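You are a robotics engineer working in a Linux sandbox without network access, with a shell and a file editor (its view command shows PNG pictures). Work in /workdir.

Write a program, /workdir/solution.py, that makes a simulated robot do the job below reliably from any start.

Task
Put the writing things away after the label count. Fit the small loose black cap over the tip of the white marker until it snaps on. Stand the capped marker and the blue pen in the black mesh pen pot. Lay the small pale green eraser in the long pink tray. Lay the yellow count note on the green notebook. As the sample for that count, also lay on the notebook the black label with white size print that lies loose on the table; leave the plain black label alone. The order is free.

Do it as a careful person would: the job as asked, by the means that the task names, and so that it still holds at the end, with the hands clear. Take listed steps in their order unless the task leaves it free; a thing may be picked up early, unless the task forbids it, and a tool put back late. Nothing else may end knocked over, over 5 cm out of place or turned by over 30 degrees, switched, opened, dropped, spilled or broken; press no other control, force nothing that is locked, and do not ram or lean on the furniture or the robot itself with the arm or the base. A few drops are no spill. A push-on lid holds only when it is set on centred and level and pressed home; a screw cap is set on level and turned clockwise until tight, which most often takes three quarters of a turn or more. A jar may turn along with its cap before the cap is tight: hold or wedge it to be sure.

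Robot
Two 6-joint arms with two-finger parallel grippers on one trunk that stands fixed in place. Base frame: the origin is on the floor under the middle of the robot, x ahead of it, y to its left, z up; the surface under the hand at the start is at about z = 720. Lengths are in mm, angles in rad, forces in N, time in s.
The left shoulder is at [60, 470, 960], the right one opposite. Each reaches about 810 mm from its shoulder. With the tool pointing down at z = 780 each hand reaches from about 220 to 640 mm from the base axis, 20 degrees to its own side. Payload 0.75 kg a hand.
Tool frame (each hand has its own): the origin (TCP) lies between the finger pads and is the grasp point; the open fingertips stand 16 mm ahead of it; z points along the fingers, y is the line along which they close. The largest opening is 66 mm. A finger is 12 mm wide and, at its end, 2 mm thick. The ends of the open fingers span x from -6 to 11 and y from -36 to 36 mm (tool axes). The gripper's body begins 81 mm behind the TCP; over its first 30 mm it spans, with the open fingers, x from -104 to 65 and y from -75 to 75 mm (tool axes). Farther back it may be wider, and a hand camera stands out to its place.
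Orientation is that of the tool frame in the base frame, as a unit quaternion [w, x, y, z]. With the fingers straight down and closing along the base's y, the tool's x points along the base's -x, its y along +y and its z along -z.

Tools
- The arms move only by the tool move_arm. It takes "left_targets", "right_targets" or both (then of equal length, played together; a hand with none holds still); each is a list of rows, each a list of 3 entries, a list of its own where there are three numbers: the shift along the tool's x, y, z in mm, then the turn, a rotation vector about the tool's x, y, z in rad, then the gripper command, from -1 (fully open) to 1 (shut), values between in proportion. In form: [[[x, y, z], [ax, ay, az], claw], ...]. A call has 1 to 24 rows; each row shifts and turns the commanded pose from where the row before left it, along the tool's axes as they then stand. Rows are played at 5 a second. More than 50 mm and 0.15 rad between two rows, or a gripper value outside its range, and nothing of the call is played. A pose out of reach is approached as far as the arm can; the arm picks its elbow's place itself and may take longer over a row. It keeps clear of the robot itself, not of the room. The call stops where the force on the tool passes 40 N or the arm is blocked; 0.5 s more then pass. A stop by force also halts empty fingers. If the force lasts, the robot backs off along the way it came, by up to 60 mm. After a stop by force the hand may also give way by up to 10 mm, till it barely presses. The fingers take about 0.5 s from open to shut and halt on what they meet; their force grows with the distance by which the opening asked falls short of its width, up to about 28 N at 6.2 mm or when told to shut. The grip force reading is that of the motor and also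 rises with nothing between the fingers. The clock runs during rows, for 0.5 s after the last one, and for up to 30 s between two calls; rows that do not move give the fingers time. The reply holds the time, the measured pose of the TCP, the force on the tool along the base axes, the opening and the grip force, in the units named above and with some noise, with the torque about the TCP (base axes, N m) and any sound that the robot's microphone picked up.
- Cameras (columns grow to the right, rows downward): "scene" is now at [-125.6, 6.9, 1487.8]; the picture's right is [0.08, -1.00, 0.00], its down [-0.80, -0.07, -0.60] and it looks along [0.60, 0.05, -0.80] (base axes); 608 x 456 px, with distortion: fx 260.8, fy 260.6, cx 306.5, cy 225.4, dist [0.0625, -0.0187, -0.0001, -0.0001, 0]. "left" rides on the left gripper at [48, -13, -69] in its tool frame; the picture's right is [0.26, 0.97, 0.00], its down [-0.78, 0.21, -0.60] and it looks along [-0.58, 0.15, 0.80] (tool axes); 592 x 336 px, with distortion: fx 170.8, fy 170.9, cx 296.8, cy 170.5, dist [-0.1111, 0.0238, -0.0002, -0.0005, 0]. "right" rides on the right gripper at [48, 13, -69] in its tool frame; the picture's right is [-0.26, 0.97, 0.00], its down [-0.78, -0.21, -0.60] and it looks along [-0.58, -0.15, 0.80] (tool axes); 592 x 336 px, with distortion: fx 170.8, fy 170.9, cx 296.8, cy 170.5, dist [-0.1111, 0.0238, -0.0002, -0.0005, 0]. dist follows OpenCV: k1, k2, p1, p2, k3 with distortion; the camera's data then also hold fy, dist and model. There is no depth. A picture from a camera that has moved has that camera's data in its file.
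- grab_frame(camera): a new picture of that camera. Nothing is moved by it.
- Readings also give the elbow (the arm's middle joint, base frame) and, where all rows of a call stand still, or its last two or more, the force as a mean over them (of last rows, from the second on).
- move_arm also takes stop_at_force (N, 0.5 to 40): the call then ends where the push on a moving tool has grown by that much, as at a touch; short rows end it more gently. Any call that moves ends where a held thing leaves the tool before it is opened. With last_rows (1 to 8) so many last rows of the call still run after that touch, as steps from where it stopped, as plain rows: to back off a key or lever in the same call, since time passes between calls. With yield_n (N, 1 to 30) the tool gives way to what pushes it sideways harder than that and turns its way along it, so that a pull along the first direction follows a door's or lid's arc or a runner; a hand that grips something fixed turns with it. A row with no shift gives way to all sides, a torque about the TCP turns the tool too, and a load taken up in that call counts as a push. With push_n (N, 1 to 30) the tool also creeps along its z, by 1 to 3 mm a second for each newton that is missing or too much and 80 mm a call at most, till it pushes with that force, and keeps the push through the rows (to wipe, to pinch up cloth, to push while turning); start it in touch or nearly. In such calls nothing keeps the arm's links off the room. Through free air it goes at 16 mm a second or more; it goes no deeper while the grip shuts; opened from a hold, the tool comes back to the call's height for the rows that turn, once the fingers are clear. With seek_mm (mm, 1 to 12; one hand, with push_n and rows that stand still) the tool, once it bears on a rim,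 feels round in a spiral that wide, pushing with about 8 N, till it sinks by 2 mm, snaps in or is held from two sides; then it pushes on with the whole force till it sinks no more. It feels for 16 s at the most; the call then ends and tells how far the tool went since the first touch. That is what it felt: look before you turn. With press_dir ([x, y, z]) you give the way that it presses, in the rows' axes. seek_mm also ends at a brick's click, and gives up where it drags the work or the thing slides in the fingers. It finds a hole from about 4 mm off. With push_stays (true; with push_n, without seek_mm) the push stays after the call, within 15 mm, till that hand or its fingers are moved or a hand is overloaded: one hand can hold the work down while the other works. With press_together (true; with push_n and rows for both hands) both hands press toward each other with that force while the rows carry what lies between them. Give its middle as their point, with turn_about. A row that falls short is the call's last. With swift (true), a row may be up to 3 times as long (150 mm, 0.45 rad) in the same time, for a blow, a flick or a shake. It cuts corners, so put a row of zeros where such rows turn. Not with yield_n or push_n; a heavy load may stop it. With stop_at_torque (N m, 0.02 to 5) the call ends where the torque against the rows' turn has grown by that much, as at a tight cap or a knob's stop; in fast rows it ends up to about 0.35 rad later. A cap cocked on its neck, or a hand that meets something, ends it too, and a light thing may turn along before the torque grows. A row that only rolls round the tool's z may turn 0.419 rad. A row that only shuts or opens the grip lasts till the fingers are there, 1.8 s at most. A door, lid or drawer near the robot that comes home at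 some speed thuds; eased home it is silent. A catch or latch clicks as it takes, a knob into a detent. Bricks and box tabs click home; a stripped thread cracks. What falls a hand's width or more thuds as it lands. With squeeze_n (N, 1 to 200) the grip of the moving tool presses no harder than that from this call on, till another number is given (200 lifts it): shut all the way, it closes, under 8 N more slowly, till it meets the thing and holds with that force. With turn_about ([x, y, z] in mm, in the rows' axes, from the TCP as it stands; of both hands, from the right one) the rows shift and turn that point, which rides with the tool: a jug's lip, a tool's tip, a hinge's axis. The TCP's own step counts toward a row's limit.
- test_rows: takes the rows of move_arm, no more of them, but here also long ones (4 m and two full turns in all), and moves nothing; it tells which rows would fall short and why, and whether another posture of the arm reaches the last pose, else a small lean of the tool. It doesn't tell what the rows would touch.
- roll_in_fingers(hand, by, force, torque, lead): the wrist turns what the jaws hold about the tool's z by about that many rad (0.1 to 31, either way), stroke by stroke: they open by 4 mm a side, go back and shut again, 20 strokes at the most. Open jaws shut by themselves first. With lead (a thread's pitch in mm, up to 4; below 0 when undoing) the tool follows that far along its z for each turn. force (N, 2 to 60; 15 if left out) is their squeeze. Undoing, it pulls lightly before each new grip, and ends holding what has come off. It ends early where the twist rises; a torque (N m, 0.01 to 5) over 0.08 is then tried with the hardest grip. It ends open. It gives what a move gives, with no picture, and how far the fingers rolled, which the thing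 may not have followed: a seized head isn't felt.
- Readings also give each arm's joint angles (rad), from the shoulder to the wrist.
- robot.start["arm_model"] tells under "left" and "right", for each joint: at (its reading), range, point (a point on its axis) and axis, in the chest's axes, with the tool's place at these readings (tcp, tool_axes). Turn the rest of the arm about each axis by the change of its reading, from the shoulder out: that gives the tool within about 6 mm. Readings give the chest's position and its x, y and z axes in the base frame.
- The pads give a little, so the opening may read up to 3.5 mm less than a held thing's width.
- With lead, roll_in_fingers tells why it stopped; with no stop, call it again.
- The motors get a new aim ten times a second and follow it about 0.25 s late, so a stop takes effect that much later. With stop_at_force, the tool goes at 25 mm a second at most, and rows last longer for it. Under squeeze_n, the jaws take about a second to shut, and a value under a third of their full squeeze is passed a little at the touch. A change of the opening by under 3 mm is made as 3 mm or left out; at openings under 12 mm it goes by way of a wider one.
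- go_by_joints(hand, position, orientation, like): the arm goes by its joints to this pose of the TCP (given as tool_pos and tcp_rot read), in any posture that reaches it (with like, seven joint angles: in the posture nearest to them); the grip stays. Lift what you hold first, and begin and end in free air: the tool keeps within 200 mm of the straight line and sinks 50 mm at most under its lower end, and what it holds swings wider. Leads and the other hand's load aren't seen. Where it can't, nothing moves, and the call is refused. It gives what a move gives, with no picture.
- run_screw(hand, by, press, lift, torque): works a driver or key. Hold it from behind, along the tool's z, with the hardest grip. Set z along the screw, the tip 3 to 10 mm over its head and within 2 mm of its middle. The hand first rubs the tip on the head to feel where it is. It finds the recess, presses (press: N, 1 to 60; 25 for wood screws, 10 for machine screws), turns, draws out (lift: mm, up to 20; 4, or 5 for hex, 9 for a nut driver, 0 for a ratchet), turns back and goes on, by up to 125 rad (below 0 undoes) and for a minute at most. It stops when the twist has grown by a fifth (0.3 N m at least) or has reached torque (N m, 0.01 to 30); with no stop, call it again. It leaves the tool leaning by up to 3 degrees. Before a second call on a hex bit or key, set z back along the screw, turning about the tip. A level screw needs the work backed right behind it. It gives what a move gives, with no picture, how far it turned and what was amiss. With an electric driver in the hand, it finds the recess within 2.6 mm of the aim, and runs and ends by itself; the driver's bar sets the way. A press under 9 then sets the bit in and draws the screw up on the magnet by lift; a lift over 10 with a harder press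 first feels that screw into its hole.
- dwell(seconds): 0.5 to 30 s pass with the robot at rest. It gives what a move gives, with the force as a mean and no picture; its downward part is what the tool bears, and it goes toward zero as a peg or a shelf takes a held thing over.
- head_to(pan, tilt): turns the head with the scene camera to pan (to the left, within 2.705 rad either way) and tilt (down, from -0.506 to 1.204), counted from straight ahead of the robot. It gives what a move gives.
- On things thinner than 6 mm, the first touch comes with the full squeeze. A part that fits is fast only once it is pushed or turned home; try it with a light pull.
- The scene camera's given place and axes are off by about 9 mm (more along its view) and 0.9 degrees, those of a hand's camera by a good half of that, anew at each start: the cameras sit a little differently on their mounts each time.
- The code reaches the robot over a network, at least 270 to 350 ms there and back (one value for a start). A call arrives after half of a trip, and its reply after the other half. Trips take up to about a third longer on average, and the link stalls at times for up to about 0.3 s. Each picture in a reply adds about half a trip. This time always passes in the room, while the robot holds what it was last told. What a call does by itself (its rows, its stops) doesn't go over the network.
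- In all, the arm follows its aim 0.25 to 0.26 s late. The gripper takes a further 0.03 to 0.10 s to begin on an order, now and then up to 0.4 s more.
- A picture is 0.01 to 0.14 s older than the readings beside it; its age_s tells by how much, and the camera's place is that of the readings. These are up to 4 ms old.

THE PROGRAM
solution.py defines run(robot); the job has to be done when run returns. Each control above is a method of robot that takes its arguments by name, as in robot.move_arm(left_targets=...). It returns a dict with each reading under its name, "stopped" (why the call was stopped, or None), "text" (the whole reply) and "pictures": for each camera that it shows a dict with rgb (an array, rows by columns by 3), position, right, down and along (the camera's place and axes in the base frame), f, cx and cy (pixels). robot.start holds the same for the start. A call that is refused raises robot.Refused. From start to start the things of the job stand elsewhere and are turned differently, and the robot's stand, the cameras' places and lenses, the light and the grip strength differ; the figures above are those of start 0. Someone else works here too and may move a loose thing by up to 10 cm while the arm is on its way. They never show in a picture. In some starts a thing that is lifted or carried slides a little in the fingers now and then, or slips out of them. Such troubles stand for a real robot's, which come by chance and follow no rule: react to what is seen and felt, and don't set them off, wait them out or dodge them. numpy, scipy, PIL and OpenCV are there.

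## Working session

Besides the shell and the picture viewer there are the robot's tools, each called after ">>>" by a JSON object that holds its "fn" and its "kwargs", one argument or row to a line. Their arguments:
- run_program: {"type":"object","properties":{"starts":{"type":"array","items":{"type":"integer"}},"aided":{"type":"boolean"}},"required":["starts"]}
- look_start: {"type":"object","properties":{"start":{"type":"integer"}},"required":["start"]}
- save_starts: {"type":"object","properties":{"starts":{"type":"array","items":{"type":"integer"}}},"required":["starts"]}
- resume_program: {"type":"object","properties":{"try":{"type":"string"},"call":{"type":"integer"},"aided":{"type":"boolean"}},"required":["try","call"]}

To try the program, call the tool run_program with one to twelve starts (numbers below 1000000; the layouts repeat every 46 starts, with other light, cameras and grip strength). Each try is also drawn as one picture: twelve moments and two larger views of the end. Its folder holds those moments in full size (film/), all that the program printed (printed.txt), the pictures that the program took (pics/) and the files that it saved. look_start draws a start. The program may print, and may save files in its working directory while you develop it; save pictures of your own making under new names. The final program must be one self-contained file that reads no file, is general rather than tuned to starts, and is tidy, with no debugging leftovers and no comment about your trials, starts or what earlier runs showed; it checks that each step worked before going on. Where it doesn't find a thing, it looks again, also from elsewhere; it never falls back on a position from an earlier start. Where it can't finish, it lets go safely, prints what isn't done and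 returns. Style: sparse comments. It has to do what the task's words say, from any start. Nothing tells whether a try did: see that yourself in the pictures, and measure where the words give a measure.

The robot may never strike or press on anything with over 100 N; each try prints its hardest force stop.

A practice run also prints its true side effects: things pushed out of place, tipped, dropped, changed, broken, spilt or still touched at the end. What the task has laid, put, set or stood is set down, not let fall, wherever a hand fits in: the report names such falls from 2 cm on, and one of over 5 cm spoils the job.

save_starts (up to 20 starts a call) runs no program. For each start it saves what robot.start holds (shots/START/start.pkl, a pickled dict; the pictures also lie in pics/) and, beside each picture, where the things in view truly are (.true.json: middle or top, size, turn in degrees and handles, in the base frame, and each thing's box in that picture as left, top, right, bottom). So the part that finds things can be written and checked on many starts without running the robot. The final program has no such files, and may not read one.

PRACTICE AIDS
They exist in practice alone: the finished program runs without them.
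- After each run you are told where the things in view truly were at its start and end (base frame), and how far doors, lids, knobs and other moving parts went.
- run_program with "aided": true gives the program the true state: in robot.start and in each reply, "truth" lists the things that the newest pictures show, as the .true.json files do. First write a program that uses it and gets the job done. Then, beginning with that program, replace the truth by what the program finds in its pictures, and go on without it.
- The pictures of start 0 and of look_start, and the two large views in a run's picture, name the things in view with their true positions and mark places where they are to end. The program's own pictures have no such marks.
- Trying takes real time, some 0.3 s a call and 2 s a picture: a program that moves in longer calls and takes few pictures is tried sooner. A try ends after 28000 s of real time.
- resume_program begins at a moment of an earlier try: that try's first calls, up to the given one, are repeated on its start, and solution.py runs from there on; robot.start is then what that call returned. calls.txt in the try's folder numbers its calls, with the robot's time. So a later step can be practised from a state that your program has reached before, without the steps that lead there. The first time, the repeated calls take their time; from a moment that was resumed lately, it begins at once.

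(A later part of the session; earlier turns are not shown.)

```bash
cd /workdir; sed -n 325,372p src/p6_jobs.py; cat src/p5_desk.py
```

```text
        """Grips on two opposite edges. Bowed one way and then the other, paper would crumple."""
        ways = sheet.R.T[:2 if sheet.kind == "note" else 1]
        if sheet.kind in self.bowed:
            ways = [max(ways, key=lambda way: abs(way @ self.bowed[sheet.kind]))]
        for way in ways:
            yield from leaning_grips(at_height(sheet.p, sheet.bottom + 2), way, [0])

    def approach(self, arm, kind, *args, **options):
        pose = super().approach(arm, kind, *args, **options)
        if kind == "label" and not self.printed:
            label = self.things.pop(kind)
            face = label.p + grid(-11, 11.5, -4.5, 5, 0.5, 0) @ label.R.T
            blue = self.last_view.sample(face, self.last_view.light)[..., 2]
            self.printed = np.percentile(blue, 97) > 1.35 * np.median(blue)
            if not self.printed:
                self.leave.append(label)
                raise Trouble("this label is the plain one")
            self.things[kind] = label
        return pose

    def slide(self, kind):
        """Slide a sheet with the fingertips toward where the left hand can take it."""
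        sheet = self.things[kind]
        size, width = sheet.high[0] + 4, round(sheet.high[0] * 0.8)
        room = self.clearance(self.left, 2 * size, [kind], alone=True)

        def awkward(p):
            gap = max(room(p, R) for cost, p, R in self.bow_grips(sheet.at(p)) if cost == 0)
            return max(0, norm(level(p - self.left.shoulder)) - 550) + 3 * np.clip(25 - gap, 0, 35)

        def touches(sheet):
            for yaw, lean in itertools.product(ROUND, (0, 10, 20, 30, -10, -20, -30)):
                p, closing = at_height(sheet.p, TABLE + 2.5), rot(yaw * Z) @ sheet.axis
                for cost, p, R in leaning_grips(p, closing, [lean], both_ways=False):
                    yield cost + abs(np.sin(yaw)), p, R

        goals = self.spots()
        goals = goals[np.linalg.norm(goals - sheet.p, axis=1) < 260]
        ways = np.linspace(at_height(sheet.p, TABLE), goals, 20)[3:]
        goals = goals[self.gap(ways, [kind]).min(0) > min(size + 8, self.gap(sheet.p, [kind]) - 2)]
        now = awkward(sheet.p)
        ranked = sorted((awkward(p) + 0.08 * norm(p - sheet.p), k) for k, p in enumerate(goals))
        arms = sorted(self.arms, key=lambda arm: norm(sheet.p - arm.shoulder))
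        for (cost, k), arm in itertools.product(ranked[:12] + ranked[12::5], arms):
            shift = level(goals[k] - sheet.p)
            if cost > now - 8:
                break
            try:
# ---------------------------------------------------------------- the desk

DECK = box((-200, 182), (-600, 600), (600, 845))  # the robot's own, with the margin that it keeps
# fingertip position, then yaw, lean and its bearing in degrees, for the left hand; the right one mirrors it
SURVEY = [(300, 250, 870, 0, 0, 0), (380, 100, 870, -50, 10, -50), (300, 40, 860, -110, 25, -80),
          (330, 0, 870, 60, 10, -70), (380, 60, 860, 100, 35, -60), (290, 160, 900, 50, 15, 100),
          (400, 150, 870, -10, 0, 0)]
PARK = (240, 470, 960, 0, 0, 0)


def station(arm, place):
    mirror = np.array([1, arm.sign, 1, arm.sign, 1, arm.sign])
    return (mirror * place)[:3].astype(float), downward(*np.radians(mirror * place)[3:])


def around(p, within):
    return np.repeat(p[:2], 2) + within * np.array([-1, 1, -1, 1])


def best_views(views, thing, count=4):
    def sight(view):
        seen = view.sees(np.vstack(thing.pieces())[None]).mean()
        return (0.1 + seen) * (view.p[2] - TABLE) / norm(view.p - thing.p) ** 2
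    return sorted(views, key=sight)[-count:]


class Desk:
    """What lies where, and how the hands get about."""

    def __init__(self, robot):
        self.robot = robot
        self.arms = self.left, self.right = Arm(robot, "left"), Arm(robot, "right")
        self.things, self.fixed, self.leave = {}, [DECK], []
        self.doubt, self.dice = 0.0, np.random.default_rng(0)  # to vary the choices after a failure
        self.near = self.back = self.end = self.head = self.last_view = None

    def other(self, arm):
        return self.right if arm is self.left else self.left

    def look(self, arm=None, focus=None):
        """A picture in which the robot is masked; with a focus, only its parts that could hide that point."""
        view = arm.look() if arm else View(self.robot.grab_frame(camera="scene")["pictures"]["scene"])
        if not arm and self.head:
            view.p, view.R = self.head
        self.mask(view, arm, np.inf if focus is None else norm(focus - view.p) + 25)
        view.hands = {each: each.pose() for each in self.arms}
        self.last_view = view
        return view

    def mask(self, view, arm, depth=np.inf):
        view.hide([corners((x, x + 60), (y, y + 60), (833,)) for x in (-20, 40, 100) for y in range(-600, 600, 60)])
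        view.hide([piece for other in self.arms if other is not arm for piece in other.pieces()
                   if norm(piece.mean(0) - view.p) < depth])

    def swing(self, arm, place):
        arm.follow(arm.between(arm.goal, arm.solve(*station(arm, place))), rest=2)

    def survey(self):
        """Calibrate on the table, and learn where it ends and where the clutter begins."""
        self.robot.head_to(pan=0.0, tilt=0.98)
        for arm in self.arms:
            arm.anchor()
            arm.opening = OPEN
            self.swing(arm, PARK)
        views = [self.look()]
        for arm in self.arms:
            own = []
            for place in SURVEY:
                self.swing(arm, place)
                own.append(arm.look())
            self.swing(arm, PARK)
            fit_mount(arm, own)
            for view in own:
                arm.locate(view)
                self.mask(view, arm)
            views += own
        calibrate(self.arms, views)
        self.head = views[0].p, views[0].R
        self.measure(views)
        return views

    def measure(self, views):
        points = grid(120, 720, -520, 200, 4)
        wood = np.median(top_view(views, points, ["wood"]), 1) > 0.5
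        _, labels, stats, _ = cv2.connectedComponentsWithStats(np.uint8(top_view(views, points, ["teal"]) > 0.5))
        if len(stats) < 2 or not wood.any():
            raise Trouble("the table wasn't recognised")
        mat = points[labels == 1 + stats[1:, 4].argmax()]
        self.near = points[wood.argmax(), 0, 0]
        self.back = min(np.percentile(mat[:, 0], 2), self.near + 325)
        strip = grid(self.near + 20, self.back, 200, 640, 4)
        bare = np.mean(top_view(views, strip, ["wood", "green"]) > 0.5, 0) > 0.25
        self.end = strip[0, np.flatnonzero(np.r_[True, bare[1:]])[-1], 1]
        self.fence(np.percentile(mat[:, 1], 98))

    def fence(self, left):
        """Keep out of the tubs and bags that stand behind and beside the cutting mat."""
        self.fixed += [box((self.back + 10, 1100), (left + 220, 600), (TABLE, TABLE + 74)),
                       box((self.back + 75, 1100), (-900, 600), (TABLE, TABLE + 74)),
                       box((self.back + 30, 1100), (-900, left - 130), (TABLE, TABLE + 103)),
                       box((self.back + 110, 1100), (-900, left - 40), (TABLE, TABLE + 280))]

    def obstacles(self, ignore=()):
        return self.fixed + [thing for name, thing in self.things.items() if name not in ignore]

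    def clearance(self, arm, width, ignore=(), alone=False, bare=False):
        """A function that tells the room around the hand and its load at a pose."""
        obstacles, other = [thing for thing in self.obstacles(ignore) if thing.high[2] > 1], self.other(arm)
        p, R = station(other, PARK) if alone else other.pose()
        partner = cKDTree(p + hand_points(round(other.width)) @ R.T)
        hand = hand_points(round(width))
        upper = np.flatnonzero(hand[:, 2] < -25)
        if arm.load and not bare:
            ends = np.vstack(arm.load.pieces())
            hand = np.vstack([hand, ends[::3], np.linspace(arm.load.along(arm.load.low[0]),
                                                           arm.load.along(arm.load.high[0]), 12)])

        def room(p, R):
            points = p + hand @ R.T
            return min(points[upper, 2].min() - TABLE, partner.query(points, distance_upper_bound=60)[0].min() - 8,
                       *(thing.distance(points).min() for thing in obstacles))
        return room

    def choose(self, arm, options, width, ignore=(), via=(45 * Z,), **how):
        """Of (cost, position, orientation) the cheapest that has reach and room, also when shifted by via."""
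        room, best = self.clearance(arm, width, ignore, **how), (np.inf, None)
        options = [(cost + self.doubt * self.dice.random(), p, R) for cost, p, R in options]
        for cost, p, R in sorted(options, key=lambda option: option[0]):
            if cost > best[0]:
                break
            if norm(level(p - 216 * R[:, 2] - arm.shoulder)) > 600:
                continue
            q = arm.solve(p, R)
            if q is None or any(arm.solve(p + shift, R, q) is None for shift in via):
                continue
            gap = min(room(p + t * shift, R) for shift in via for t in np.linspace(0, 1, 2 + int(norm(shift) / 25)))
            cost += 12 * ramp(gap, 18, 3) ** 2 + 4 * ramp(q[1], 1.06, 1.16) + 3 * ramp(q[4], 0.5, 0.2)
            cost += 4 * ramp(abs(q[5]), 2.6, 3.0)
            if gap > 3 and cost < best[0]:
                best = cost, (p, R)
        if best[1] is None:
            raise Blocked(f"no room or reach for the {arm.side} hand")
        return best[1]

    def travel(self, arm, p, R, ignore=(), **options):
        """Go to a pose by the lowest way that has room."""
        goal = arm.solve(np.asarray(p, float), R)
        if goal is None:
            raise Blocked(f"the {arm.side} hand can't reach")
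        room = self.clearance(arm, max(arm.opening, arm.width), ignore)

        def raised(q, z):
            p, R = arm.pose(q)
            inward = unit(level(arm.shoulder - p))
            paths = (arm.straight(at_height(p + pull * inward, max(z, p[2])), R, 30, q) for pull in (0, 30, 70, 120))
            return next(filter(None, paths), [q])

        def margin(path):
            poses = [arm.pose(q) for q in path]
            return min(min(room(p, R), arm.held(q).bottom - TABLE + 10 if arm.load else 99)
                       for (p, R), q in zip(poses, path))

        ways = []
        for z in TABLE + np.array([40, 70, 110, 150, 190, 240, 290]):
            up, down = raised(arm.goal, z), raised(goal, z)[::-1]
            across = arm.between(up[-1], down[0])
            ways.append((margin(across), len(ways), up + up[-1:] + across + down + [goal]))
            if ways[-1][0] > 22:
                break
        gap, _, path = max(ways)
        if gap < 3:
            raise Blocked(f"no free way for the {arm.side} hand")
        self.check(arm, arm.follow(path, **options))

    def check(self, arm, why=None):
        if why:
            raise Trouble(f"the {arm.side} arm stopped: {why}")

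    def visit(self, arm, place):
        p, R = station(arm, place)
        if self.clearance(arm, max(arm.opening, arm.width))(p, R) < 15:
            raise Blocked(f"no room for the {arm.side} hand")
        self.travel(arm, p, R)

    def park(self, arm):
        if norm(arm.pose()[0] - station(arm, PARK)[0]) > 30:
            self.visit(arm, PARK)
        if arm.adrift:
            arm.anchor()

    def find(self, kind, views, area=None, floor=TABLE, upright=False, ignore=()):
        """The best fit of a thing in an area of the bare table or another floor, or None."""
        model = resting(kind, floor, upright)
        zone = np.array([self.near + 12, self.back + 50, -620, self.end - 10])
        if area is not None:
            zone = np.c_[np.maximum(zone[::2], area[::2]), np.minimum(zone[1::2], area[1::2])].ravel()
        ignore = (kind, *ignore) + (() if kind in ("label", "cap") else ("note",))
        others = self.leave + [thing for name, thing in self.things.items() if name not in ignore]
        fits = []
        for score, guess in search(model, views, zone, 4 if kind in FIXTURES else 2, others):
            if score > 0.1:
                fits.append(guess.fit_either_way(best_views(views, guess)))
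                fits[-1].score = score
        return max((fit for fit in fits if fit.merit > (0.55 if kind in FIXTURES else 0.68)),
                   key=lambda fit: fit.merit, default=None)

    def refind(self, kind, views, within=125):
        """Look for a thing around where it was. Tells how far it has moved."""
        old = self.things[kind]
        new = old.fit_either_way(views)
        if new.match < 0.75:
            found = self.find(kind, views, around(old.p, within), old.bottom, old.upright)
            new = found if found and found.match > new.match + 0.08 else new
        if new.match < 0.45:
            raise Trouble(f"the {kind} isn't where it was")
        self.things[kind] = new
        return norm(new.p - old.p) + 0.5 * new.high[0] * norm(new.axis - old.axis)

    def approach(self, arm, kind, grips, width, rise=42.0, via=()):
        """Bring the open fingers over a thing, and return the pose for the grip."""
        for _ in range(4):
            old = self.things[kind]
            p, R = self.choose(arm, grips(old), width, [kind], (rise * Z, *via))
            arm.opening = width
            self.travel(arm, p + rise * Z, R)
            if self.refind(kind, [self.look(arm)]) < 7:
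                new = self.things[kind]
                turn = new.R @ old.R.T
                return new.p + turn @ (p - old.p), turn @ R
        raise Trouble(f"the {kind} keeps moving")

    def lower(self, arm, p, R, last=9.0):
        self.check(arm, arm.line(p + last * Z, R, step=12))
        arm.settle(1.0)
        self.check(arm, arm.line(p, R, step=4))
        arm.settle(1.0, tries=2)


def leaning_grips(p, closing, pitches, rolls=(0,), both_ways=True):
    """Options for fingertips just over p that close along a level direction."""
    for flip, pitch, roll in itertools.product((1, -1) if both_ways else (1,), np.radians(pitches), np.radians(rolls)):
        R = frame(flip * np.cross(closing, -Z), -Z) @ rot(roll * X) @ rot(pitch * Y)
        low_corner = -7 * R[2, 0] * level(R[:, 0]) - 5 * (abs(np.sin(pitch)) + abs(np.sin(roll))) * Z
        yield 6 * abs(pitch) + 25 * abs(roll), p - low_corner, R
```

```bash
cd /workdir; cat src/p4_things.py; cat dev/t.py dev/full.py dev/mk.py dev/ed.py /tmp/m.py
```

```text
# ---------------------------------------------------------------- things

def rod(colour, *profile):
    """A round part along x, from pairs of place and radius."""
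    ring = np.linspace(0, 2 * np.pi, 24, endpoint=False)
    return colour, np.array([[x, r * np.cos(a), r * np.sin(a)] for x, r in profile for a in ring])


def block(colour, *size):
    return colour, corners(*[(-s / 2, s / 2) for s in size])


SHAPES = {
    "marker": [rod("white", (-64.5, 6.7), (38, 6.7)), rod("white", (38, 5.3), (47, 5.3), (57, 3.2)),
               rod("black", (57, 1.8), (64.5, 0.9))],
    "capped marker": [rod("white", (-64.5, 6.7), (38, 6.7)), rod("black", (38, 7), (71, 7))],
    "pen": [rod("blue", (-19, 4.8), (60, 4.8)), rod("black", (-56, 4.8), (-19, 4.8)),
            rod("white", (-71, 0.8), (-56, 3.8)), rod("white", (60, 2.3), (71, 2.3))],
    "cap": [rod("black", (-16.5, 7), (16.5, 7))],
    "pot": [rod("black", (-49, 40), (-43, 40)), rod("black", (46, 40), (49, 40))],
    "eraser": [block("mint", 23.5, 9.5, 7)],
    "note": [block("yellow", 45, 44, 0.6)],
    "label": [block("black", 25, 14, 0.6)],
    "notebook": [block("green", 150, 208, 13)],
    "tray": [block("pink", 420, 43, 11)],
}
FIXTURES = ("notebook", "tray", "pot")
# mixes of red, green and blue that drop at a part's edge
CONTRAST = {"white": (0, 0, 1), "yellow": (0, 1, -1), "green": (-1, 1, 0), "mint": (-0.6, 1, 0),
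            "blue": (-0.6, 0, 1), "pink": (0, -1, 1), "black": (-0.6, -0.4, 0)}
ON_TABLE = np.array([[15, 0, 0, 0, 0, 0], [0, 15, 0, 0, 0, 0], [0, 0, 0, 0, 0, 0.3]])


def outward(tangents):
    return tangents[:, ::-1] * [1, -1] / (np.linalg.norm(tangents, axis=1)[:, None] + 1e-9)


class Thing:
    """A body of convex parts at a pose."""

    def __init__(self, kind, p, R=np.eye(3), parts=None):
        self.kind, self.p, self.R = kind, np.asarray(p, float), R
        self.parts = parts or SHAPES[kind]
        points = np.vstack([points for _, points in self.parts])
        self.low, self.high = points.min(0), points.max(0)
        self.round, self.colour = len(points) > 8, self.parts[0][0]
        self.painted = np.vstack([points for colour, points in self.parts if colour == self.colour])
        self.match = self.score = 0.0

    @property
    def axis(self):
        return self.R[:, 0]

    @property
    def upright(self):
        return abs(self.axis[2]) > 0.9

    @property
    def merit(self):
        return self.match + 0.5 * self.score

    def at(self, p, R=None):
        return Thing(self.kind, p, self.R if R is None else R, self.parts)

    def along(self, x):
        return self.p + x * self.axis

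    @property
    def bottom(self):
        return float(np.vstack(self.pieces())[:, 2].min())

    def pieces(self):
        return [self.p + points @ self.R.T for _, points in self.parts]

    def distance(self, points):
        q = np.abs((points - self.p) @ self.R - (self.high + self.low) / 2)
        half = (self.high - self.low) / 2
        q = np.stack([q[..., 0], np.hypot(q[..., 1], q[..., 2])], -1) - half[:2] if self.round else q - half
        return np.linalg.norm(np.maximum(q, 0), axis=-1) + np.minimum(q.max(-1), 0)

    def outline(self, view):
        """Points of its silhouette in a view, with their outward normals and colours."""
        eye = (view.p - self.p) @ self.R
        facing = frame(np.clip(eye, self.low, self.high) - eye + 1e-6, (0.3, 0.5, 0.8))

        def flat(points):
            q = (points - eye) @ facing
            return np.float32(170 * q[:, 1:] / np.maximum(q[:, :1], 1e-3))

        hulls = [points[cv2.convexHull(flat(points), returnPoints=False).ravel()] for _, points in self.parts]
        for (colour, _), hull in zip(self.parts, hulls):
            ring = np.vstack([hull, hull[:1]])
            arc = np.r_[0, np.cumsum(np.linalg.norm(np.diff(ring, axis=0), axis=1))]
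            local = np.stack([np.interp(np.linspace(0, arc[-1], 500), arc, c) for c in ring.T], -1)
            here = view.project(self.p + local @ self.R.T)
            t = np.diff(here, axis=0)
            length = np.linalg.norm(t, axis=1) + 1e-9
            run = np.cumsum(length * np.all(abs(here[1:] - view.c) < view.c, 1))
            count = int(min(run[-1] / 2.5, 90))
            rows = np.searchsorted(run, (np.arange(count) + 0.5) * run[-1] / max(count, 1))
            beyond = flat(local[rows]) + outward(flat(local[rows + 1]) - flat(local[rows]))
            for (paint, _), other in zip(self.parts, hulls):
                nearer = norm(other.mean(0) - eye) < norm(hull.mean(0) - eye)
                if other is not hull and self.kind != "pot" and (paint == colour or nearer):
                    edge = flat(other)
                    free = np.array([cv2.pointPolygonTest(edge, spot, False) < 0 for spot in beyond.tolist()], bool)
                    rows, beyond = rows[free], beyond[free]
            yield colour, local[rows], here[rows], outward(t[rows])

    def edges(self, view, reach):
        """Its outline's points, where the view shows the edge for each, and how clearly."""
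        found = []
        for colour, local, here, normals in self.outline(view):
            steps = np.arange(-reach, reach + 0.1, 0.25)
            probe = (here[:, None] + steps[:, None] * normals[:, None]).astype(np.float32)
            if len(probe):
                def read(image, shift, how=cv2.INTER_LINEAR):
                    return cv2.remap(image, (probe + shift * normals[:, None]).astype(np.float32), None, how)
                drop = (read(view.light, -0.9) - read(view.light, 0.9)) @ CONTRAST[colour]
                clear = read(view.clear, 0, cv2.INTER_NEAREST) > 0
                drop *= clear * (0.3 + 0.7 * read(view.colours[colour], -1.8))
                best = np.argmax(drop * (1 - 0.4 * (steps / reach) ** 2), 1)
                rows = np.flatnonzero(clear[:, abs(steps) < 2.1].all(1))
                found.append((local[rows], probe[rows, best[rows]], normals[rows],
                              ramp(drop[rows, best[rows]], 0.015, 0.06)))
        return [np.concatenate(column) for column in zip(*found)] if found else None

    def fit(self, views, freedom=ON_TABLE, reaches=(6, 4, 2.5)):
        """The thing, moved onto its outline in the views. Rows of freedom are likely shifts and turns."""
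        def moved(x):
            return self.at(self.p + (x @ freedom)[:3], rot((x @ freedom)[3:]) @ self.R)

        def misses(x):
            p, R = self.p + (x @ freedom)[:3], rot((x @ freedom)[3:]) @ self.R
            return np.concatenate([((view.project(p + local @ R.T) - spots) * normals).sum(1)
                                   for view, (local, spots, normals, _) in seen])

        x = np.zeros(len(freedom))
        for reach in reaches:
            seen = [(view, e) for view in views if (e := moved(x).edges(view, reach)) and len(e[0])]
            if not seen:
                return self.at(self.p)
            clearly = np.concatenate([e[3] for _, e in seen])
            for _ in range(4):
                r = misses(x)
                J = np.array([misses(x + 0.01 * d) - r for d in np.eye(len(x))]).T / 0.01
                w = clearly / (1 + (3.5 * r / reach) ** 2)
                x = x - np.linalg.solve((J.T * w) @ J + np.eye(len(x)), (J.T * w) @ r + x)
        thing = moved(x)
        thing.match = float(np.sum(clearly * np.exp(-(misses(x) / 1.6) ** 2)) / max(len(clearly), 12))
        return thing

    def fit_either_way(self, views):
        """Like fit, but a lying stick is also tried end for end."""
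        guesses = [self]
        if len(self.parts) > 1 and not self.upright:
            ends = self.painted[:, 0].min() + self.painted[:, 0].max()
            guesses.append(self.at(self.along(ends), rot(np.pi * Z) @ self.R))
        return max((guess.fit(views) for guess in guesses), key=lambda thing: thing.match)


def box(xs, ys, zs):
    low, high = np.array([xs, ys, zs], float).T
    return Thing("box", (low + high) / 2, parts=[block("black", *(high - low))])


def top_view(views, points, colours, unseen=0.0):
    """Share of some colours at these points, the nearer and steeper views counting more."""
    total, weight = 1e-12 * unseen, 1e-12
    for view in views:
        rays = view.p - points
        w = view.sees(points) * np.maximum(rays[..., 2], 0) ** 3 / np.sum(rays * rays, -1) ** 2.25
        share = view.sample(points, np.max([view.colours[colour] for colour in colours], 0))
        total, weight = total + w * share, weight + w
    return (total / weight).astype(np.float32)


def search(model, views, area, step, others=()):
    """Places in an area where the model, turned about the vertical, shows its colour; the best first."""
    size = model.high[1] if model.upright else norm(model.high[:2] - model.low[:2]) / 2
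    half = int((size + 9) / step)
    bounds = np.add(area, np.array([-1, 1, -1, 1]) * half * step)
    layers = []
    for z in model.p[2] + (np.array([0.9, 0, -0.9]) * model.high[0] if model.upright else np.zeros(1)):
        points = grid(*bounds, step, z)
        taken = np.any([other.distance(points) < 3 for other in others], 0)
        layers.append(top_view(views, points, [model.colour]) * ~taken)
    ground = top_view(views, points, {"wood", "yellow", "pink", "green", "teal"} - {model.colour}, 0.8)
    ground[taken | (model.kind in FIXTURES)] = 1
    turns = np.linspace(0, np.pi, 1 if model.upright else int(np.clip(size / 1.7, 12, 48)), endpoint=False)
    scores = []
    for turn in turns:
        flat = (model.painted @ (rot(turn * Z) @ model.R).T)[:, 1::-1] / step + half
        body = np.zeros((2 * half + 1,) * 2, np.float32)
        cv2.fillConvexPoly(body, cv2.convexHull(np.int32(8 * flat)), 1, shift=3)
        rim = np.float32(grow(body, 8 / step) & ~grow(body, 2 / step))
        scores.append(cv2.filter2D(np.mean(layers, 0), -1, body / body.sum() - rim / rim.sum())
                      * ramp(cv2.filter2D(ground, -1, rim / rim.sum()), 0.45, 0.8))
    scores = np.array(scores)[:, half:-half, half:-half]
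    best, points = scores.max(0), points[half:-half, half:-half]
    for _ in range(4):
        i, j = np.unravel_index(best.argmax(), best.shape)
        yield float(best[i, j]), model.at(at_height(points[i, j], model.p[2]),
                                          rot(turns[scores[:, i, j].argmax()] * Z) @ model.R)
        best[np.linalg.norm(points - points[i, j], axis=-1) < 12 + size / 2] = -1


def resting(kind, floor=TABLE, upright=False):
    """A model of a thing as it rests on a surface."""
    thing = Thing(kind, np.zeros(3), frame(Z, X) if upright else np.eye(3))
    return thing.at((floor - thing.bottom) * Z)


#TRACE
def face(t):
    c=np.array(t['own_corners']); return int(np.sign(np.cross(c[1]-c[0],c[2]-c[1])[2]))
def trials(d,r,kind,widths,rng):
    a=d.left; name=NAMES[kind]
    for w in widths:
        SHEETS[kind]=w
        try:
            for _ in range(4):
                try: d.choose(a,d.bow_grips(d.things[kind]),PICK_WIDTH[kind],[kind],alone=True); break
                except Blocked: d.slide(kind)
            d.make_way(a); pose=d.approach(a,kind,d.bow_grips,PICK_WIDTH[kind]); t0=r.truth[name]
            c=np.array(t0['own_corners']); way=int(abs(unit(c[2]-c[1])@pose[1][:,1])>.7)
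            got=d.grasp(a,kind,*pose)
            t=r.truth[name]; p,R=a.pose(); log('LIFT',kind,w,a.width,'way',way,'before',c[:,2],t0['top_z'],((np.array(t['own_corners'])+d.G-p)@R).round().astype(int).tolist(),face(t),'hump',t['top_z']-np.array(t['own_corners'])[:,2].min())
            ok=t['centre'][2]>735
            def targets():
                for p in d.spots():
                    if d.gap(p,[kind])>50 and norm(level(p-a.shoulder))<540 and p[0]>280:
                        for turn in ROUND: yield 20*rng.random()+0.03*abs(norm(p-a.pose()[0])-160),a.load.at(p+1.3*Z,rot(turn*Z)@d.rested[kind])
            if got:
                d.set_down(a,targets); d.bowed[kind]=a.pose()[1][:,1]
            v=d.look(a); t=r.truth[name]; e=norm((t['centre']+d.G-d.things[kind].p)[:2])
            log('RESULT',kind,w,'got',got,'lifted',ok,'err',e,'len',norm(np.diff(t['own_corners'],axis=0)[1]),'face',face(t),'open',t['lies_open'],'top',t['top_z'],np.array(t['own_corners'])[:,2])
            c=np.array(t['own_corners']); k=int(np.argmax([norm(c[i]-c[i-1]) for i in range(4)]))
            d.things[kind]=d.things[kind].at(at_height(c.mean(0)+d.G,720.3),rot(bearing(c[k]-c[k-1])*Z))
        except Trouble as e:
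            log('FAIL',e); d.recover(); return
def run(robot):
    ROB[0]=r=Rec(robot); d=quick(r,Tidy); d.printed=True; rng=np.random.default_rng(1)
    try:
        for a in d.arms: a.anchor(); a.opening=OPEN; d.swing(a,PARK)
        a=d.left
        for place in SURVEY[:3]+[PARK]: d.swing(a,place)
        trials(d,r,'label',(25.5,25,24.5,26,25.5,25,24.5,26,25),rng)
        m=d.left if norm(d.things['marker'].p-d.left.shoulder)<600 else d.right
        d.pick(m,'marker',d.cross_grips); d.lay_down(m,d.right)
        trials(d,r,'note',(41,41,41),rng)
    finally: r.dump()
#TRACE
run0=run
def run(robot):
    ROB[0]=robot=Rec(robot)
    try: run0(robot)
    finally: robot.dump()
_cal=calibrate
def calibrate(arms,views):
    r=_cal(arms,views); log('calib',r)
    pickle.dump({**{a.side:(a.errors,a.mount) for a in arms},'scene':(views[0].p,views[0].R)},open('cal.pkl','wb')); return r
import sys,glob,pickle,base64,os
# mk.py [test file] [calibration runs...]
s=''.join(open(f).read() for f in sorted(glob.glob('/workdir/src/p*.py')))
if len(sys.argv)>1:
    s+=open('/workdir/dev/dbg.py').read()
    C=[]
    for r in sys.argv[2:]:
        C.append((pickle.load(open(f'/workdir/runs/{r}/log.pkl','rb'))['start']['left_tool_pos'],pickle.load(open(f'/workdir/dev/{r}.cal','rb'))))
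    s+=f"import base64\nCALS=pickle.loads(base64.b64decode({base64.b64encode(pickle.dumps(C))!r}))\n"
    s+=open(sys.argv[1]).read().replace('#TRACE',open('/workdir/dev/trace.py').read())
open('/workdir/solution.py','w').write(s.rstrip()+'\n')
def sub(f,a,b,n=1):
    import glob
    f=glob.glob(f'/workdir/src/p{f}*.py')[0]
    s=open(f).read(); assert a in s,(f,a); open(f,'w').write(s.replace(a,b,n))
def cut(f,a,b,new):
    """replace from the start of a up to the start of b"""
    import glob
    f=glob.glob(f'/workdir/src/p{f}*.py')[0]
    s=open(f).read(); i=s.index(a); j=s.index(b,i+1); open(f,'w').write(s[:i]+new+s[j:])
import sys; sys.path.insert(0,'/workdir/dev')
from off import *
def show(run,k0,k1,name):
    r=Replay(run); s=run.split('start')[1]; c=pickle.load(open(f'/workdir/dev/005_start{s}.cal','rb')); a=Arm(r,'left'); a.errors,a.mount=c['left']
    for i,(n,kw,rep) in enumerate(r.log[:k1]):
        if 'left_tool_pos' in rep: a.take(rep)
        if i+1>=k0:
            t=[(t['centre'],t['own_corners']) for t in rep.get('truth') or [] if t['name']==name]
            rows=kw.get('left_targets',[])
            print(i+1,n,len(rows),rep.get('time'),a.pose()[0]-c['gauge'],a.width,[round((1-x[2])*33,1) for x in rows[:1]+rows[-1:]],rep.get('stopped'),t, 'maxrow',max([round(norm(x[0])) for x in rows],default=0),[l for l in rep['text'].split('\n') if 'heard' in l])
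    print()
show('023_start9',143,156,'lone size label'); show('023_start11',323,336,'count note'); show('022_start9',198,209,'count note')
```

```bash
cd /workdir; ls runs/023_start9 runs/021_start23; python3 /tmp/m.py 2>&1 | cut -c1-330
```

```text
runs/021_start23:
cal.pkl
calls.txt
dbg.txt
film
film.png
log.pkl
pics
printed.txt
solution.py

runs/023_start9:
calls.txt
dbg.txt
film
film.png
log.pkl
pics
printed.txt
solution.py
143 move_arm 4 248.1 [366.3 131.5 719. ] 33.5 [33.0, 33.0] None [([365.0, 130.0, 721.0], [[379.0, 132.0, 721.0], [370.0, 143.0, 721.0], [351.0, 129.0, 721.0], [360.0, 118.0, 721.0]])] maxrow 4 []
144 move_arm 4 249.7 [369.3 134.2 719.1] 23.8 [29.2, 25.0] None [([368.0, 133.0, 721.0], [[381.0, 134.0, 721.0], [372.0, 145.0, 721.0], [356.0, 132.0, 721.0], [365.0, 122.0, 721.0]])] maxrow 0 []
145 move_arm 4 251.8 [371.3 133.9 728.7] 23.0 [25.0, 25.0] None [([370.0, 133.0, 728.0], [[383.0, 134.0, 730.0], [374.0, 144.0, 729.0], [358.0, 132.0, 730.0], [367.0, 121.0, 730.0]])] maxrow 31 []
146 move_arm 6 254.3 [366.  129.7 777.1] 25.6 [25.0, 25.0] None [([365.0, 129.0, 777.0], [[378.0, 131.0, 777.0], [370.0, 141.0, 778.0], [351.0, 128.0, 778.0], [360.0, 117.0, 778.0]])] maxrow 14 []
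147 grab_frame 0 None [366.  129.7 777.1] 25.6 [] None [([365.0, 129.0, 775.0], [[377.0, 130.0, 778.0], [369.0, 140.0, 778.0], [353.0, 128.0, 778.0], [362.0, 118.0, 778.0]])] maxrow 0 []
148 move_arm 24 260.6 [426.3 225.5 757. ] 25.6 [25.0, 25.0] None [([403.0, 206.0, 721.0], [[401.0, 192.0, 721.0], [391.0, 202.0, 721.0], [406.0, 220.0, 721.0], [416.0, 210.0, 721.0]])] maxrow 22 []
149 move_arm 3 262.0 [427.4 224.5 729.7] 25.6 [25.0, 25.0] None [([403.0, 206.0, 721.0], [[401.0, 192.0, 721.0], [391.0, 202.0, 721.0], [406.0, 220.0, 721.0], [416.0, 210.0, 721.0]])] maxrow 15 []
150 move_arm 2 263.2 [425.1 225.6 728.6] 25.6 [25.0, 25.0] None [([403.0, 206.0, 721.0], [[401.0, 192.0, 721.0], [391.0, 202.0, 721.0], [406.0, 220.0, 721.0], [416.0, 210.0, 721.0]])] maxrow 2 []
151 move_arm 4 264.8 [424.8 224.8 719.5] 25.6 [25.0, 25.0] None [([403.0, 206.0, 721.0], [[401.0, 192.0, 721.0], [391.0, 202.0, 721.0], [406.0, 220.0, 721.0], [416.0, 210.0, 721.0]])] maxrow 3 []
152 move_arm 5 267.4 [424.9 225.  719.6] 32.4 [28.1, 33.0] None [([403.0, 206.0, 721.0], [[401.0, 192.0, 721.0], [391.0, 202.0, 721.0], [406.0, 220.0, 721.0], [416.0, 210.0, 721.0]])] maxrow 0 []
153 move_arm 4 269.0 [426.1 224.  727.3] 32.4 [33.0, 33.0] None [([403.0, 206.0, 721.0], [[401.0, 192.0, 721.0], [391.0, 202.0, 721.0], [406.0, 220.0, 721.0], [416.0, 210.0, 721.0]])] maxrow 21 []
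154 move_arm 5 270.8 [425.3 224.3 775.4] 32.4 [33.0, 33.0] None [([403.0, 206.0, 721.0], [[401.0, 192.0, 721.0], [391.0, 202.0, 721.0], [406.0, 220.0, 721.0], [416.0, 210.0, 721.0]])] maxrow 15 []
155 grab_frame 0 None [425.3 224.3 775.4] 32.4 [] None [([403.0, 206.0, 721.0], [[401.0, 192.0, 721.0], [391.0, 202.0, 721.0], [406.0, 220.0, 721.0], [416.0, 210.0, 721.0]])] maxrow 0 []
156 move_arm 24 276.9 [406.8 203.9 764.8] 32.4 [33.0, 33.0] None [([403.0, 206.0, 721.0], [[401.0, 192.0, 721.0], [391.0, 202.0, 721.0], [406.0, 220.0, 721.0], [416.0, 210.0, 721.0]])] maxrow 21 []

323 move_arm 4 573.7 [339.6  12.5 719.4] 38.6 [41.0, 41.0] None [([337.0, 13.0, 729.0], [[322.0, 38.0, 724.0], [314.0, -5.0, 723.0], [351.0, -12.0, 722.0], [360.0, 31.0, 722.0]])] maxrow 29 []
324 move_arm 4 575.9 [341.   11.4 728.4] 41.5 [41.0, 41.0] None [([338.0, 12.0, 736.0], [[322.0, 38.0, 732.0], [314.0, -5.0, 732.0], [354.0, -13.0, 731.0], [363.0, 30.0, 731.0]])] maxrow 3 []
325 move_arm 6 578.5 [336.2  12.5 776.5] 41.8 [41.0, 41.0] None [([334.0, 13.0, 784.0], [[318.0, 39.0, 780.0], [309.0, -4.0, 780.0], [349.0, -12.0, 779.0], [358.0, 31.0, 779.0]])] maxrow 10 []
326 grab_frame 0 None [336.2  12.5 776.5] 41.8 [] None [([334.0, 13.0, 785.0], [[319.0, 39.0, 780.0], [310.0, -4.0, 780.0], [348.0, -12.0, 779.0], [357.0, 31.0, 779.0]])] maxrow 0 []
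327 move_arm 24 584.9 [307.  145.2 766.6] 41.8 [41.0, 41.0] None [([295.0, 112.0, 720.0], [[286.0, 82.0, 721.0], [325.0, 102.0, 721.0], [304.0, 143.0, 720.0], [265.0, 123.0, 720.0]])] maxrow 7 []
328 move_arm 9 587.6 [290.3 187.2 757.5] 41.8 [41.0, 41.0] None [([295.0, 112.0, 720.0], [[286.0, 82.0, 721.0], [325.0, 102.0, 721.0], [304.0, 143.0, 720.0], [265.0, 123.0, 720.0]])] maxrow 19 []
329 move_arm 3 589.1 [288.7 192.  729.5] 41.8 [41.0, 41.0] None [([295.0, 112.0, 720.0], [[286.0, 82.0, 721.0], [325.0, 102.0, 721.0], [304.0, 143.0, 720.0], [265.0, 123.0, 720.0]])] maxrow 17 []
330 move_arm 2 590.4 [288.5 192.4 728.8] 41.8 [41.0, 41.0] None [([295.0, 112.0, 720.0], [[286.0, 82.0, 721.0], [325.0, 102.0, 721.0], [304.0, 143.0, 720.0], [265.0, 123.0, 720.0]])] maxrow 1 []
331 move_arm 2 591.6 [286.5 193.1 728.1] 41.8 [41.0, 41.0] None [([295.0, 112.0, 720.0], [[286.0, 82.0, 721.0], [325.0, 102.0, 721.0], [304.0, 143.0, 720.0], [265.0, 123.0, 720.0]])] maxrow 2 []
332 move_arm 4 593.3 [288.4 190.9 719.4] 41.8 [41.0, 41.0] None [([295.0, 112.0, 720.0], [[286.0, 82.0, 721.0], [325.0, 102.0, 721.0], [304.0, 143.0, 720.0], [265.0, 123.0, 720.0]])] maxrow 6 []
333 move_arm 5 595.2 [290.3 190.1 719.6] 52.3 [45.5, 53.0] None [([295.0, 112.0, 720.0], [[286.0, 82.0, 721.0], [325.0, 102.0, 721.0], [304.0, 143.0, 720.0], [265.0, 123.0, 720.0]])] maxrow 0 []
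334 move_arm 4 596.9 [293.  186.2 728.8] 52.6 [53.0, 53.0] None [([295.0, 112.0, 720.0], [[286.0, 82.0, 721.0], [325.0, 102.0, 721.0], [304.0, 143.0, 720.0], [265.0, 123.0, 720.0]])] maxrow 19 []
335 move_arm 5 598.8 [287.9 192.9 774.1] 52.6 [53.0, 53.0] None [([295.0, 112.0, 720.0], [[286.0, 82.0, 721.0], [325.0, 102.0, 721.0], [304.0, 143.0, 720.0], [265.0, 123.0, 720.0]])] maxrow 13 []
336 grab_frame 0 None [287.9 192.9 774.1] 52.6 [] None [([295.0, 112.0, 720.0], [[286.0, 82.0, 721.0], [325.0, 102.0, 721.0], [304.0, 143.0, 720.0], [265.0, 123.0, 720.0]])] maxrow 0 []

198 move_arm 5 345.9 [305.1  88.1 718.9] 42.8 [49.2, 42.5] None [([306.0, 86.0, 722.0], [[288.0, 112.0, 721.0], [279.0, 70.0, 727.0], [324.0, 61.0, 730.0], [333.0, 102.0, 720.0]])] maxrow 0 []
199 move_arm 4 347.2 [305.3  88.4 719.1] 42.1 [42.5, 42.5] stopped in row 1 (left hand): the held thing left the tool; the commanded pose is now the measured one [([306.0, 86.0, 722.0], [[288.0, 112.0, 721.0], [279.0, 70.0, 726.0], [324.0, 61.0, 730.0], [333.0, 102.0, 720.0]])] maxrow 30 []
200 move_arm 7 349.4 [307.3  86.3 777.3] 42.1 [42.5, 42.5] None [([308.0, 85.0, 780.0], [[290.0, 110.0, 777.0], [281.0, 70.0, 786.0], [325.0, 60.0, 789.0], [335.0, 100.0, 776.0]])] maxrow 20 []
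201 grab_frame 0 None [307.3  86.3 777.3] 42.1 [] None [([308.0, 84.0, 780.0], [[290.0, 110.0, 778.0], [281.0, 70.0, 786.0], [325.0, 60.0, 789.0], [335.0, 100.0, 776.0]])] maxrow 0 []
202 move_arm 10 352.8 [419.4 150.6 750.2] 42.1 [42.5, 42.5] None [([389.0, 146.0, 720.0], [[365.0, 125.0, 720.0], [367.0, 169.0, 720.0], [413.0, 167.0, 720.0], [411.0, 123.0, 720.0]])] maxrow 34 []
203 move_arm 3 354.2 [423.3 151.2 727.7] 42.1 [42.5, 42.5] None [([389.0, 146.0, 720.0], [[365.0, 125.0, 720.0], [367.0, 169.0, 720.0], [413.0, 167.0, 720.0], [411.0, 123.0, 720.0]])] maxrow 12 []
204 move_arm 2 355.3 [424.8 150.2 727.9] 42.1 [42.5, 42.5] None [([389.0, 146.0, 720.0], [[365.0, 125.0, 720.0], [367.0, 169.0, 720.0], [413.0, 167.0, 720.0], [411.0, 123.0, 720.0]])] maxrow 2 []
205 move_arm 4 356.9 [425.5 149.3 720.2] 42.1 [42.5, 42.5] None [([389.0, 146.0, 720.0], [[365.0, 125.0, 720.0], [367.0, 169.0, 720.0], [413.0, 167.0, 720.0], [411.0, 123.0, 720.0]])] maxrow 3 []
206 move_arm 5 358.7 [426.3 147.7 720.2] 52.6 [45.7, 53.0] None [([389.0, 146.0, 720.0], [[365.0, 125.0, 720.0], [367.0, 169.0, 720.0], [413.0, 167.0, 720.0], [411.0, 123.0, 720.0]])] maxrow 0 []
207 move_arm 4 360.3 [426.2 145.8 724.4] 52.6 [53.0, 53.0] None [([389.0, 146.0, 720.0], [[365.0, 125.0, 720.0], [367.0, 169.0, 720.0], [413.0, 167.0, 720.0], [411.0, 123.0, 720.0]])] maxrow 20 []
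208 move_arm 5 362.1 [425.1 146.1 777.2] 52.6 [53.0, 53.0] None [([389.0, 146.0, 720.0], [[365.0, 125.0, 720.0], [367.0, 169.0, 720.0], [413.0, 167.0, 720.0], [411.0, 123.0, 720.0]])] maxrow 17 []
209 grab_frame 0 None [425.1 146.1 777.2] 52.6 [] None [([389.0, 146.0, 720.0], [[365.0, 125.0, 720.0], [367.0, 169.0, 720.0], [413.0, 167.0, 720.0], [411.0, 123.0, 720.0]])] maxrow 0 []
```

```bash
cd /workdir; sed -n 300,326p src/p6_jobs.py; cat dev/trace.py dev/dbg.py dev/fake.py
```

```text
            else:
                break
            self.lay_down(mover, arm)
        self.pick(arm, kind, grips)

    # -------- eraser

    def eraser(self):
        def targets():
            tray = self.things["tray"]
            rested = self.rested["eraser"]
            for place, turn, tilt in itertools.product(np.arange(-180, 181, 20), ROUND, (0, 0.15, -0.15)):
                R = rot((bearing(tray.axis) - bearing(rested[:, 0]) + turn) * Z) @ rested
                p = at_height(tray.along(place), TABLE + 8.5 + 9 * abs(tilt))
                yield (3 * abs(np.sin(turn)) + 20 * abs(tilt) + 0.003 * norm(p - self.right.pose()[0]),
                       self.right.load.at(p, rot(tilt * tray.axis) @ R))

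        self.need("eraser", "tray")
        self.fetch(self.right, "eraser", self.any_grips)
        self.set_down(self.right, targets, "tray")
        self.confirm("eraser", self.right)

    # -------- note and label

    def bow_grips(self, sheet):
        """Grips on two opposite edges. Bowed one way and then the other, paper would crumple."""
        ways = sheet.R.T[:2 if sheet.kind == "note" else 1]
LOG=open('dbg.txt','w'); ROB=[None]; DEPTH=[0]
def log(*w):
    r=ROB[0]; print(f'[{len(r.log)}|{r.log[-1][2].get("time",0) if r.log else 0:.0f}]'+' '*DEPTH[0],*[np.round(x,2) if isinstance(x,(float,tuple,np.ndarray)) else x for x in w],file=LOG,flush=True)
def desc(t):
    if t is None: return 'None'
    s=f'{t.kind} {t.p} yaw {np.degrees(bearing(t.axis)):.0f} up {np.degrees(np.arcsin(np.clip(t.axis[2],-1,1))):.0f} m {t.match:.2f}'
    n=NAMES.get(t.kind.split()[-1]); T=ROB[0].truth
    return s+(f' true {T[n]["centre"]}' if n in T else '')
def wrap(cls,name,pre=None,post=None):
    f=getattr(cls,name)
    def g(s,*a,**k):
        if pre: pre(s,*a,**k)
        DEPTH[0]+=1
        try: r=f(s,*a,**k)
        except Exception as e:
            if pre: log('!!',name,type(e).__name__,e)
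            raise
        finally: DEPTH[0]-=1
        if post: post(s,r,*a,**k)
        return r
    setattr(cls,name,g)
def lean(a): return f'{a.side} p {a.pose()[0]} lean {np.degrees(np.arccos(min(1,-a.pose()[1][2,2]))):.0f} w {a.width} g {a.grip} F {a.force}'
wrap(Tidy,'take_stock',lambda s,*a,**k:log('take_stock'),lambda s,r,*a,**k:[log('  ',desc(t),'DONE'*(n in s.done)) for n,t in s.things.items()])
wrap(Tidy,'refind',None,lambda s,r,kind,*a,**k:log('refind',r,desc(s.things[kind])))
wrap(Tidy,'pick',lambda s,a,k,*x:log('pick',a.side,k),lambda s,r,a,*x:log('picked',lean(a)))
wrap(Tidy,'lower',None,lambda s,r,a,p,*x:log('lowered',lean(a),'miss',a.pose()[0]-p))
wrap(Tidy,'set_down',lambda s,a,*x,**k:log('set_down',a.side,a.load.kind),lambda s,r,a,*x,**k:log('set',lean(a)))
wrap(Tidy,'sight_load',None,lambda s,r,a,*x,**k:log('sight',a.side,r,'in hand',a.load.p,np.round(a.load.axis,3).tolist(),desc(a.held())))
wrap(Tidy,'holding',None,lambda s,r,a:log('holding',a.side,r,a.width))
wrap(Tidy,'confirm',lambda s,k,a:log('confirm',k),lambda s,r,k,a:log('confirmed',desc(s.things[k])))
for n in('slide','meet','hand_over','push_cap_home','recover','withdraw'):
    wrap(Tidy,n,lambda s,*a,n=n,**k:log(n))
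wrap(Arm,'send',None,lambda s,r,*a,**k:[log('STOP',s.side,r)] if r else [log('heard',l) for l in s.reply['text'].split('\n') if 'heard' in l])
import pickle
np.set_printoptions(precision=1,suppress=True,linewidth=200)
def TT(rep):
    return {x['name']+('_top' if 'top' in x else ''):x for x in rep['truth']}
class Rec:
    """records pictures and readings"""
    def __init__(s,r): s._r=r; s.start=r.start; s.Refused=r.Refused; s.log=[]; s.truth=TT(r.start) if 'truth' in r.start else {}
    def __getattr__(s,n):
        def f(**kw):
            rep=getattr(s._r,n)(**kw); s.log.append((n,kw,dict(rep)))
            if rep.get('truth'): s.truth.update(TT(rep))
            return rep
        return f
    def dump(s): pickle.dump(dict(start=dict(s.start),log=s.log),open('log.pkl','wb'))
def loadcal(robot,A):
    c=min(CALS,key=lambda c:norm(np.array(c[0])-robot.start['left_tool_pos']))[1]
    for s,a in A.items(): a.errors,a.mount=c[s]
    return c
def st(a,tag=''):
    p,R=a.pose(); g,G=a.pose(a.goal)
    ex=[l for l in a.reply['text'].split('\n') if not l.startswith(('time','left_','right_','chest','head','left joints','right joints'))]
    print(tag,a.side[0],'t',a.reply['time'],'p',p,'err',p-g,np.degrees(rotvec(R@G.T)),'F',a.force,'w',a.width,a.grip,*ex)
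def tr(robot,n):
    t=robot.truth[n]; print('   ',n,t['centre'],t.get('own_corners',''),t.get('lies_open',''),t.get('tilt',''),t.get('top_z',''))
def sheet(robot,a,n,tag=''):
    a.look(); t=robot.truth[n]; c=np.array(t['own_corners']); e=[norm(c[i]-c[i-1]) for i in range(4)]
    print('   ',tag,t['centre'],'edges',np.array(e),'open',t['lies_open'],'top',t['top_z'],'w',a.width,a.grip)
    k=int(np.argmax(e)); return c.mean(0),bearing(c[k]-c[k-1])
NAMES={'marker':'marker pen','pen':'pen','cap':'marker cap','pot':'pen pot','eraser':'eraser','note':'count note','label':'lone size label','notebook':'notebook','tray':'long pink tray'}
def quick(robot,cls,only=None):
    """desk with stored calibration and true places"""
    d=cls(robot); c=loadcal(robot,{'left':d.left,'right':d.right}); T=robot.truth; d.G=c['gauge']
    for k,n in NAMES.items():
        t=c['truth'][n]; m=resting(k,upright=k in('cap','pot'))
        d.things[k]=m.at(at_height(t['centre']+d.G,m.p[2]),rot(np.radians(t.get('yaw',20)+{'marker':90,'pen':180}.get(k,0))*Z)@m.R)
    d.near=d.things['note'].p[0]-270; d.back=d.near+325; d.end=500
    d.fence(d.things['note'].p[1]-180)
    return d
def snum(robot): 
    import os; return int(os.getcwd().split('start')[-1].split('_')[0])
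"""planning-only dry run on the saved layouts with a perfect robot"""
from off import *
from common import load,truth
import traceback
NAMES={'marker':'marker pen','pen':'pen','cap':'marker cap','pot':'pen pot','eraser':'eraser','note':'count note','label':'lone size label','notebook':'notebook','tray':'long pink tray'}
class FR:
    class Refused(Exception): pass
    def __init__(s,n): s.start=load(n)
def send(self,aims,openings=None,**o):
    if openings: self.opening=openings[-1]
    self.aim=aims[-1].copy(); self.q=self.goal.copy(); self.width=max(self.opening,12 if self.opening==0 else 0); CNT[0]+=1; CNT[1]+=len(aims)
CNT=[0,0]
Arm.send=send; Arm.take0=Arm.take
Arm.settle=lambda *a,**k:True
Arm.lift_off=lambda *a,**k:None
Arm.anchor=lambda *a,**k:None
Arm.FRICTION=np.zeros((2,6)).tolist()
class F(Tidy):
    def look(s,arm=None,focus=None): return None
    def refind(s,*a,**k): return 0
    def holding(s,a): return True
    def find(s,*a,**k): return None
    def touch_down(s,*a): pass
    def sight_load(s,*a,**k): return 1
    def confirm(s,k,a): s.done.add(k); s.ev.append(k[:4]+'!')
    def take_stock(s,v=None): pass
    def survey(s): pass
    def press_together(s,f,n): s.right.snapped=True
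    def slide(s,k): Tidy.slide(s,k); s.ev.append('slide')
    def lay_down(s,a,b=None): Tidy.lay_down(s,a,b); s.ev.append('lay-'+a.side[0])
    def grasp(s,a,k,p,R):
        t=s.things[k]; gap=s.clearance(a,PICK_WIDTH[k],[k])(p,R)
        s.ev.append(f'{a.side[0]}:{k[:4]}(p{np.degrees(np.arcsin(R[2,0])):.0f} r{np.degrees(np.arcsin(R[2,1])):.0f} s{0 if t.upright else np.degrees(np.arcsin(np.clip(R[:,1]@t.axis,-1,1))):.0f} g{gap:.0f})')
        return Tidy.grasp(s,a,k,p,R)
def setup(n,moved=None):
    T=truth(n); r=FR(n); d=F(r); d.ev=[]; d.printed=True
    for a in d.arms: a.take=lambda r:None; a.q=a.goal=a.aim=a.solve(*station(a,PARK))
    ref=None
    for k,off in(('count note',(0,0)),('lone size label',(40,110)),('marker pen',(36,11)),('marker cap',(161,140)),('tape tag',(-83,100))):
        if k in T: ref=np.array(T[k]['centre'][:2])+off; break
    for k,off in(('count note',(0,0)),('lone size label',(40,110)),('marker pen',(36,11)),('marker cap',(161,140))):
        T.setdefault(k,{'centre':[*(ref-off),720],**({'yaw':-90} if 'marker' in k else {})})
    T.setdefault('long pink tray',{'centre':[ref[0]+26,ref[1]-295,725],'yaw':-90})
    T.setdefault('pen pot',{'centre':{1:[291,-198,0],5:[330,-260,0],15:[340,-300,0]}.get(n),'yaw':0})
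    for k,nm in NAMES.items():
        if nm not in T: print('   missing',nm); continue
        t=T[nm]; m=resting(k,upright=k in('cap','pot'))
        d.things[k]=m.at(at_height(t['centre'],m.p[2]),rot(np.radians(t.get('yaw',20)+{'marker':90,'pen':180}.get(k,0))*Z)@m.R)
    d.near=ref[0]-270; d.back=d.near+325; d.end=500; d.fence(ref[1]-180)
    return d
if __name__=='__main__':
    for n in map(int,sys.argv[1:]):
        d=setup(n); t=time.time(); CNT[:]=0,0
        try: d.work()
        except Exception as e: traceback.print_exc(limit=-3)
        print(n,*d.ev,'LEFT' if d.left_to_do() else '',*d.left_to_do(),CNT,round(time.time()-t),flush=True)
```

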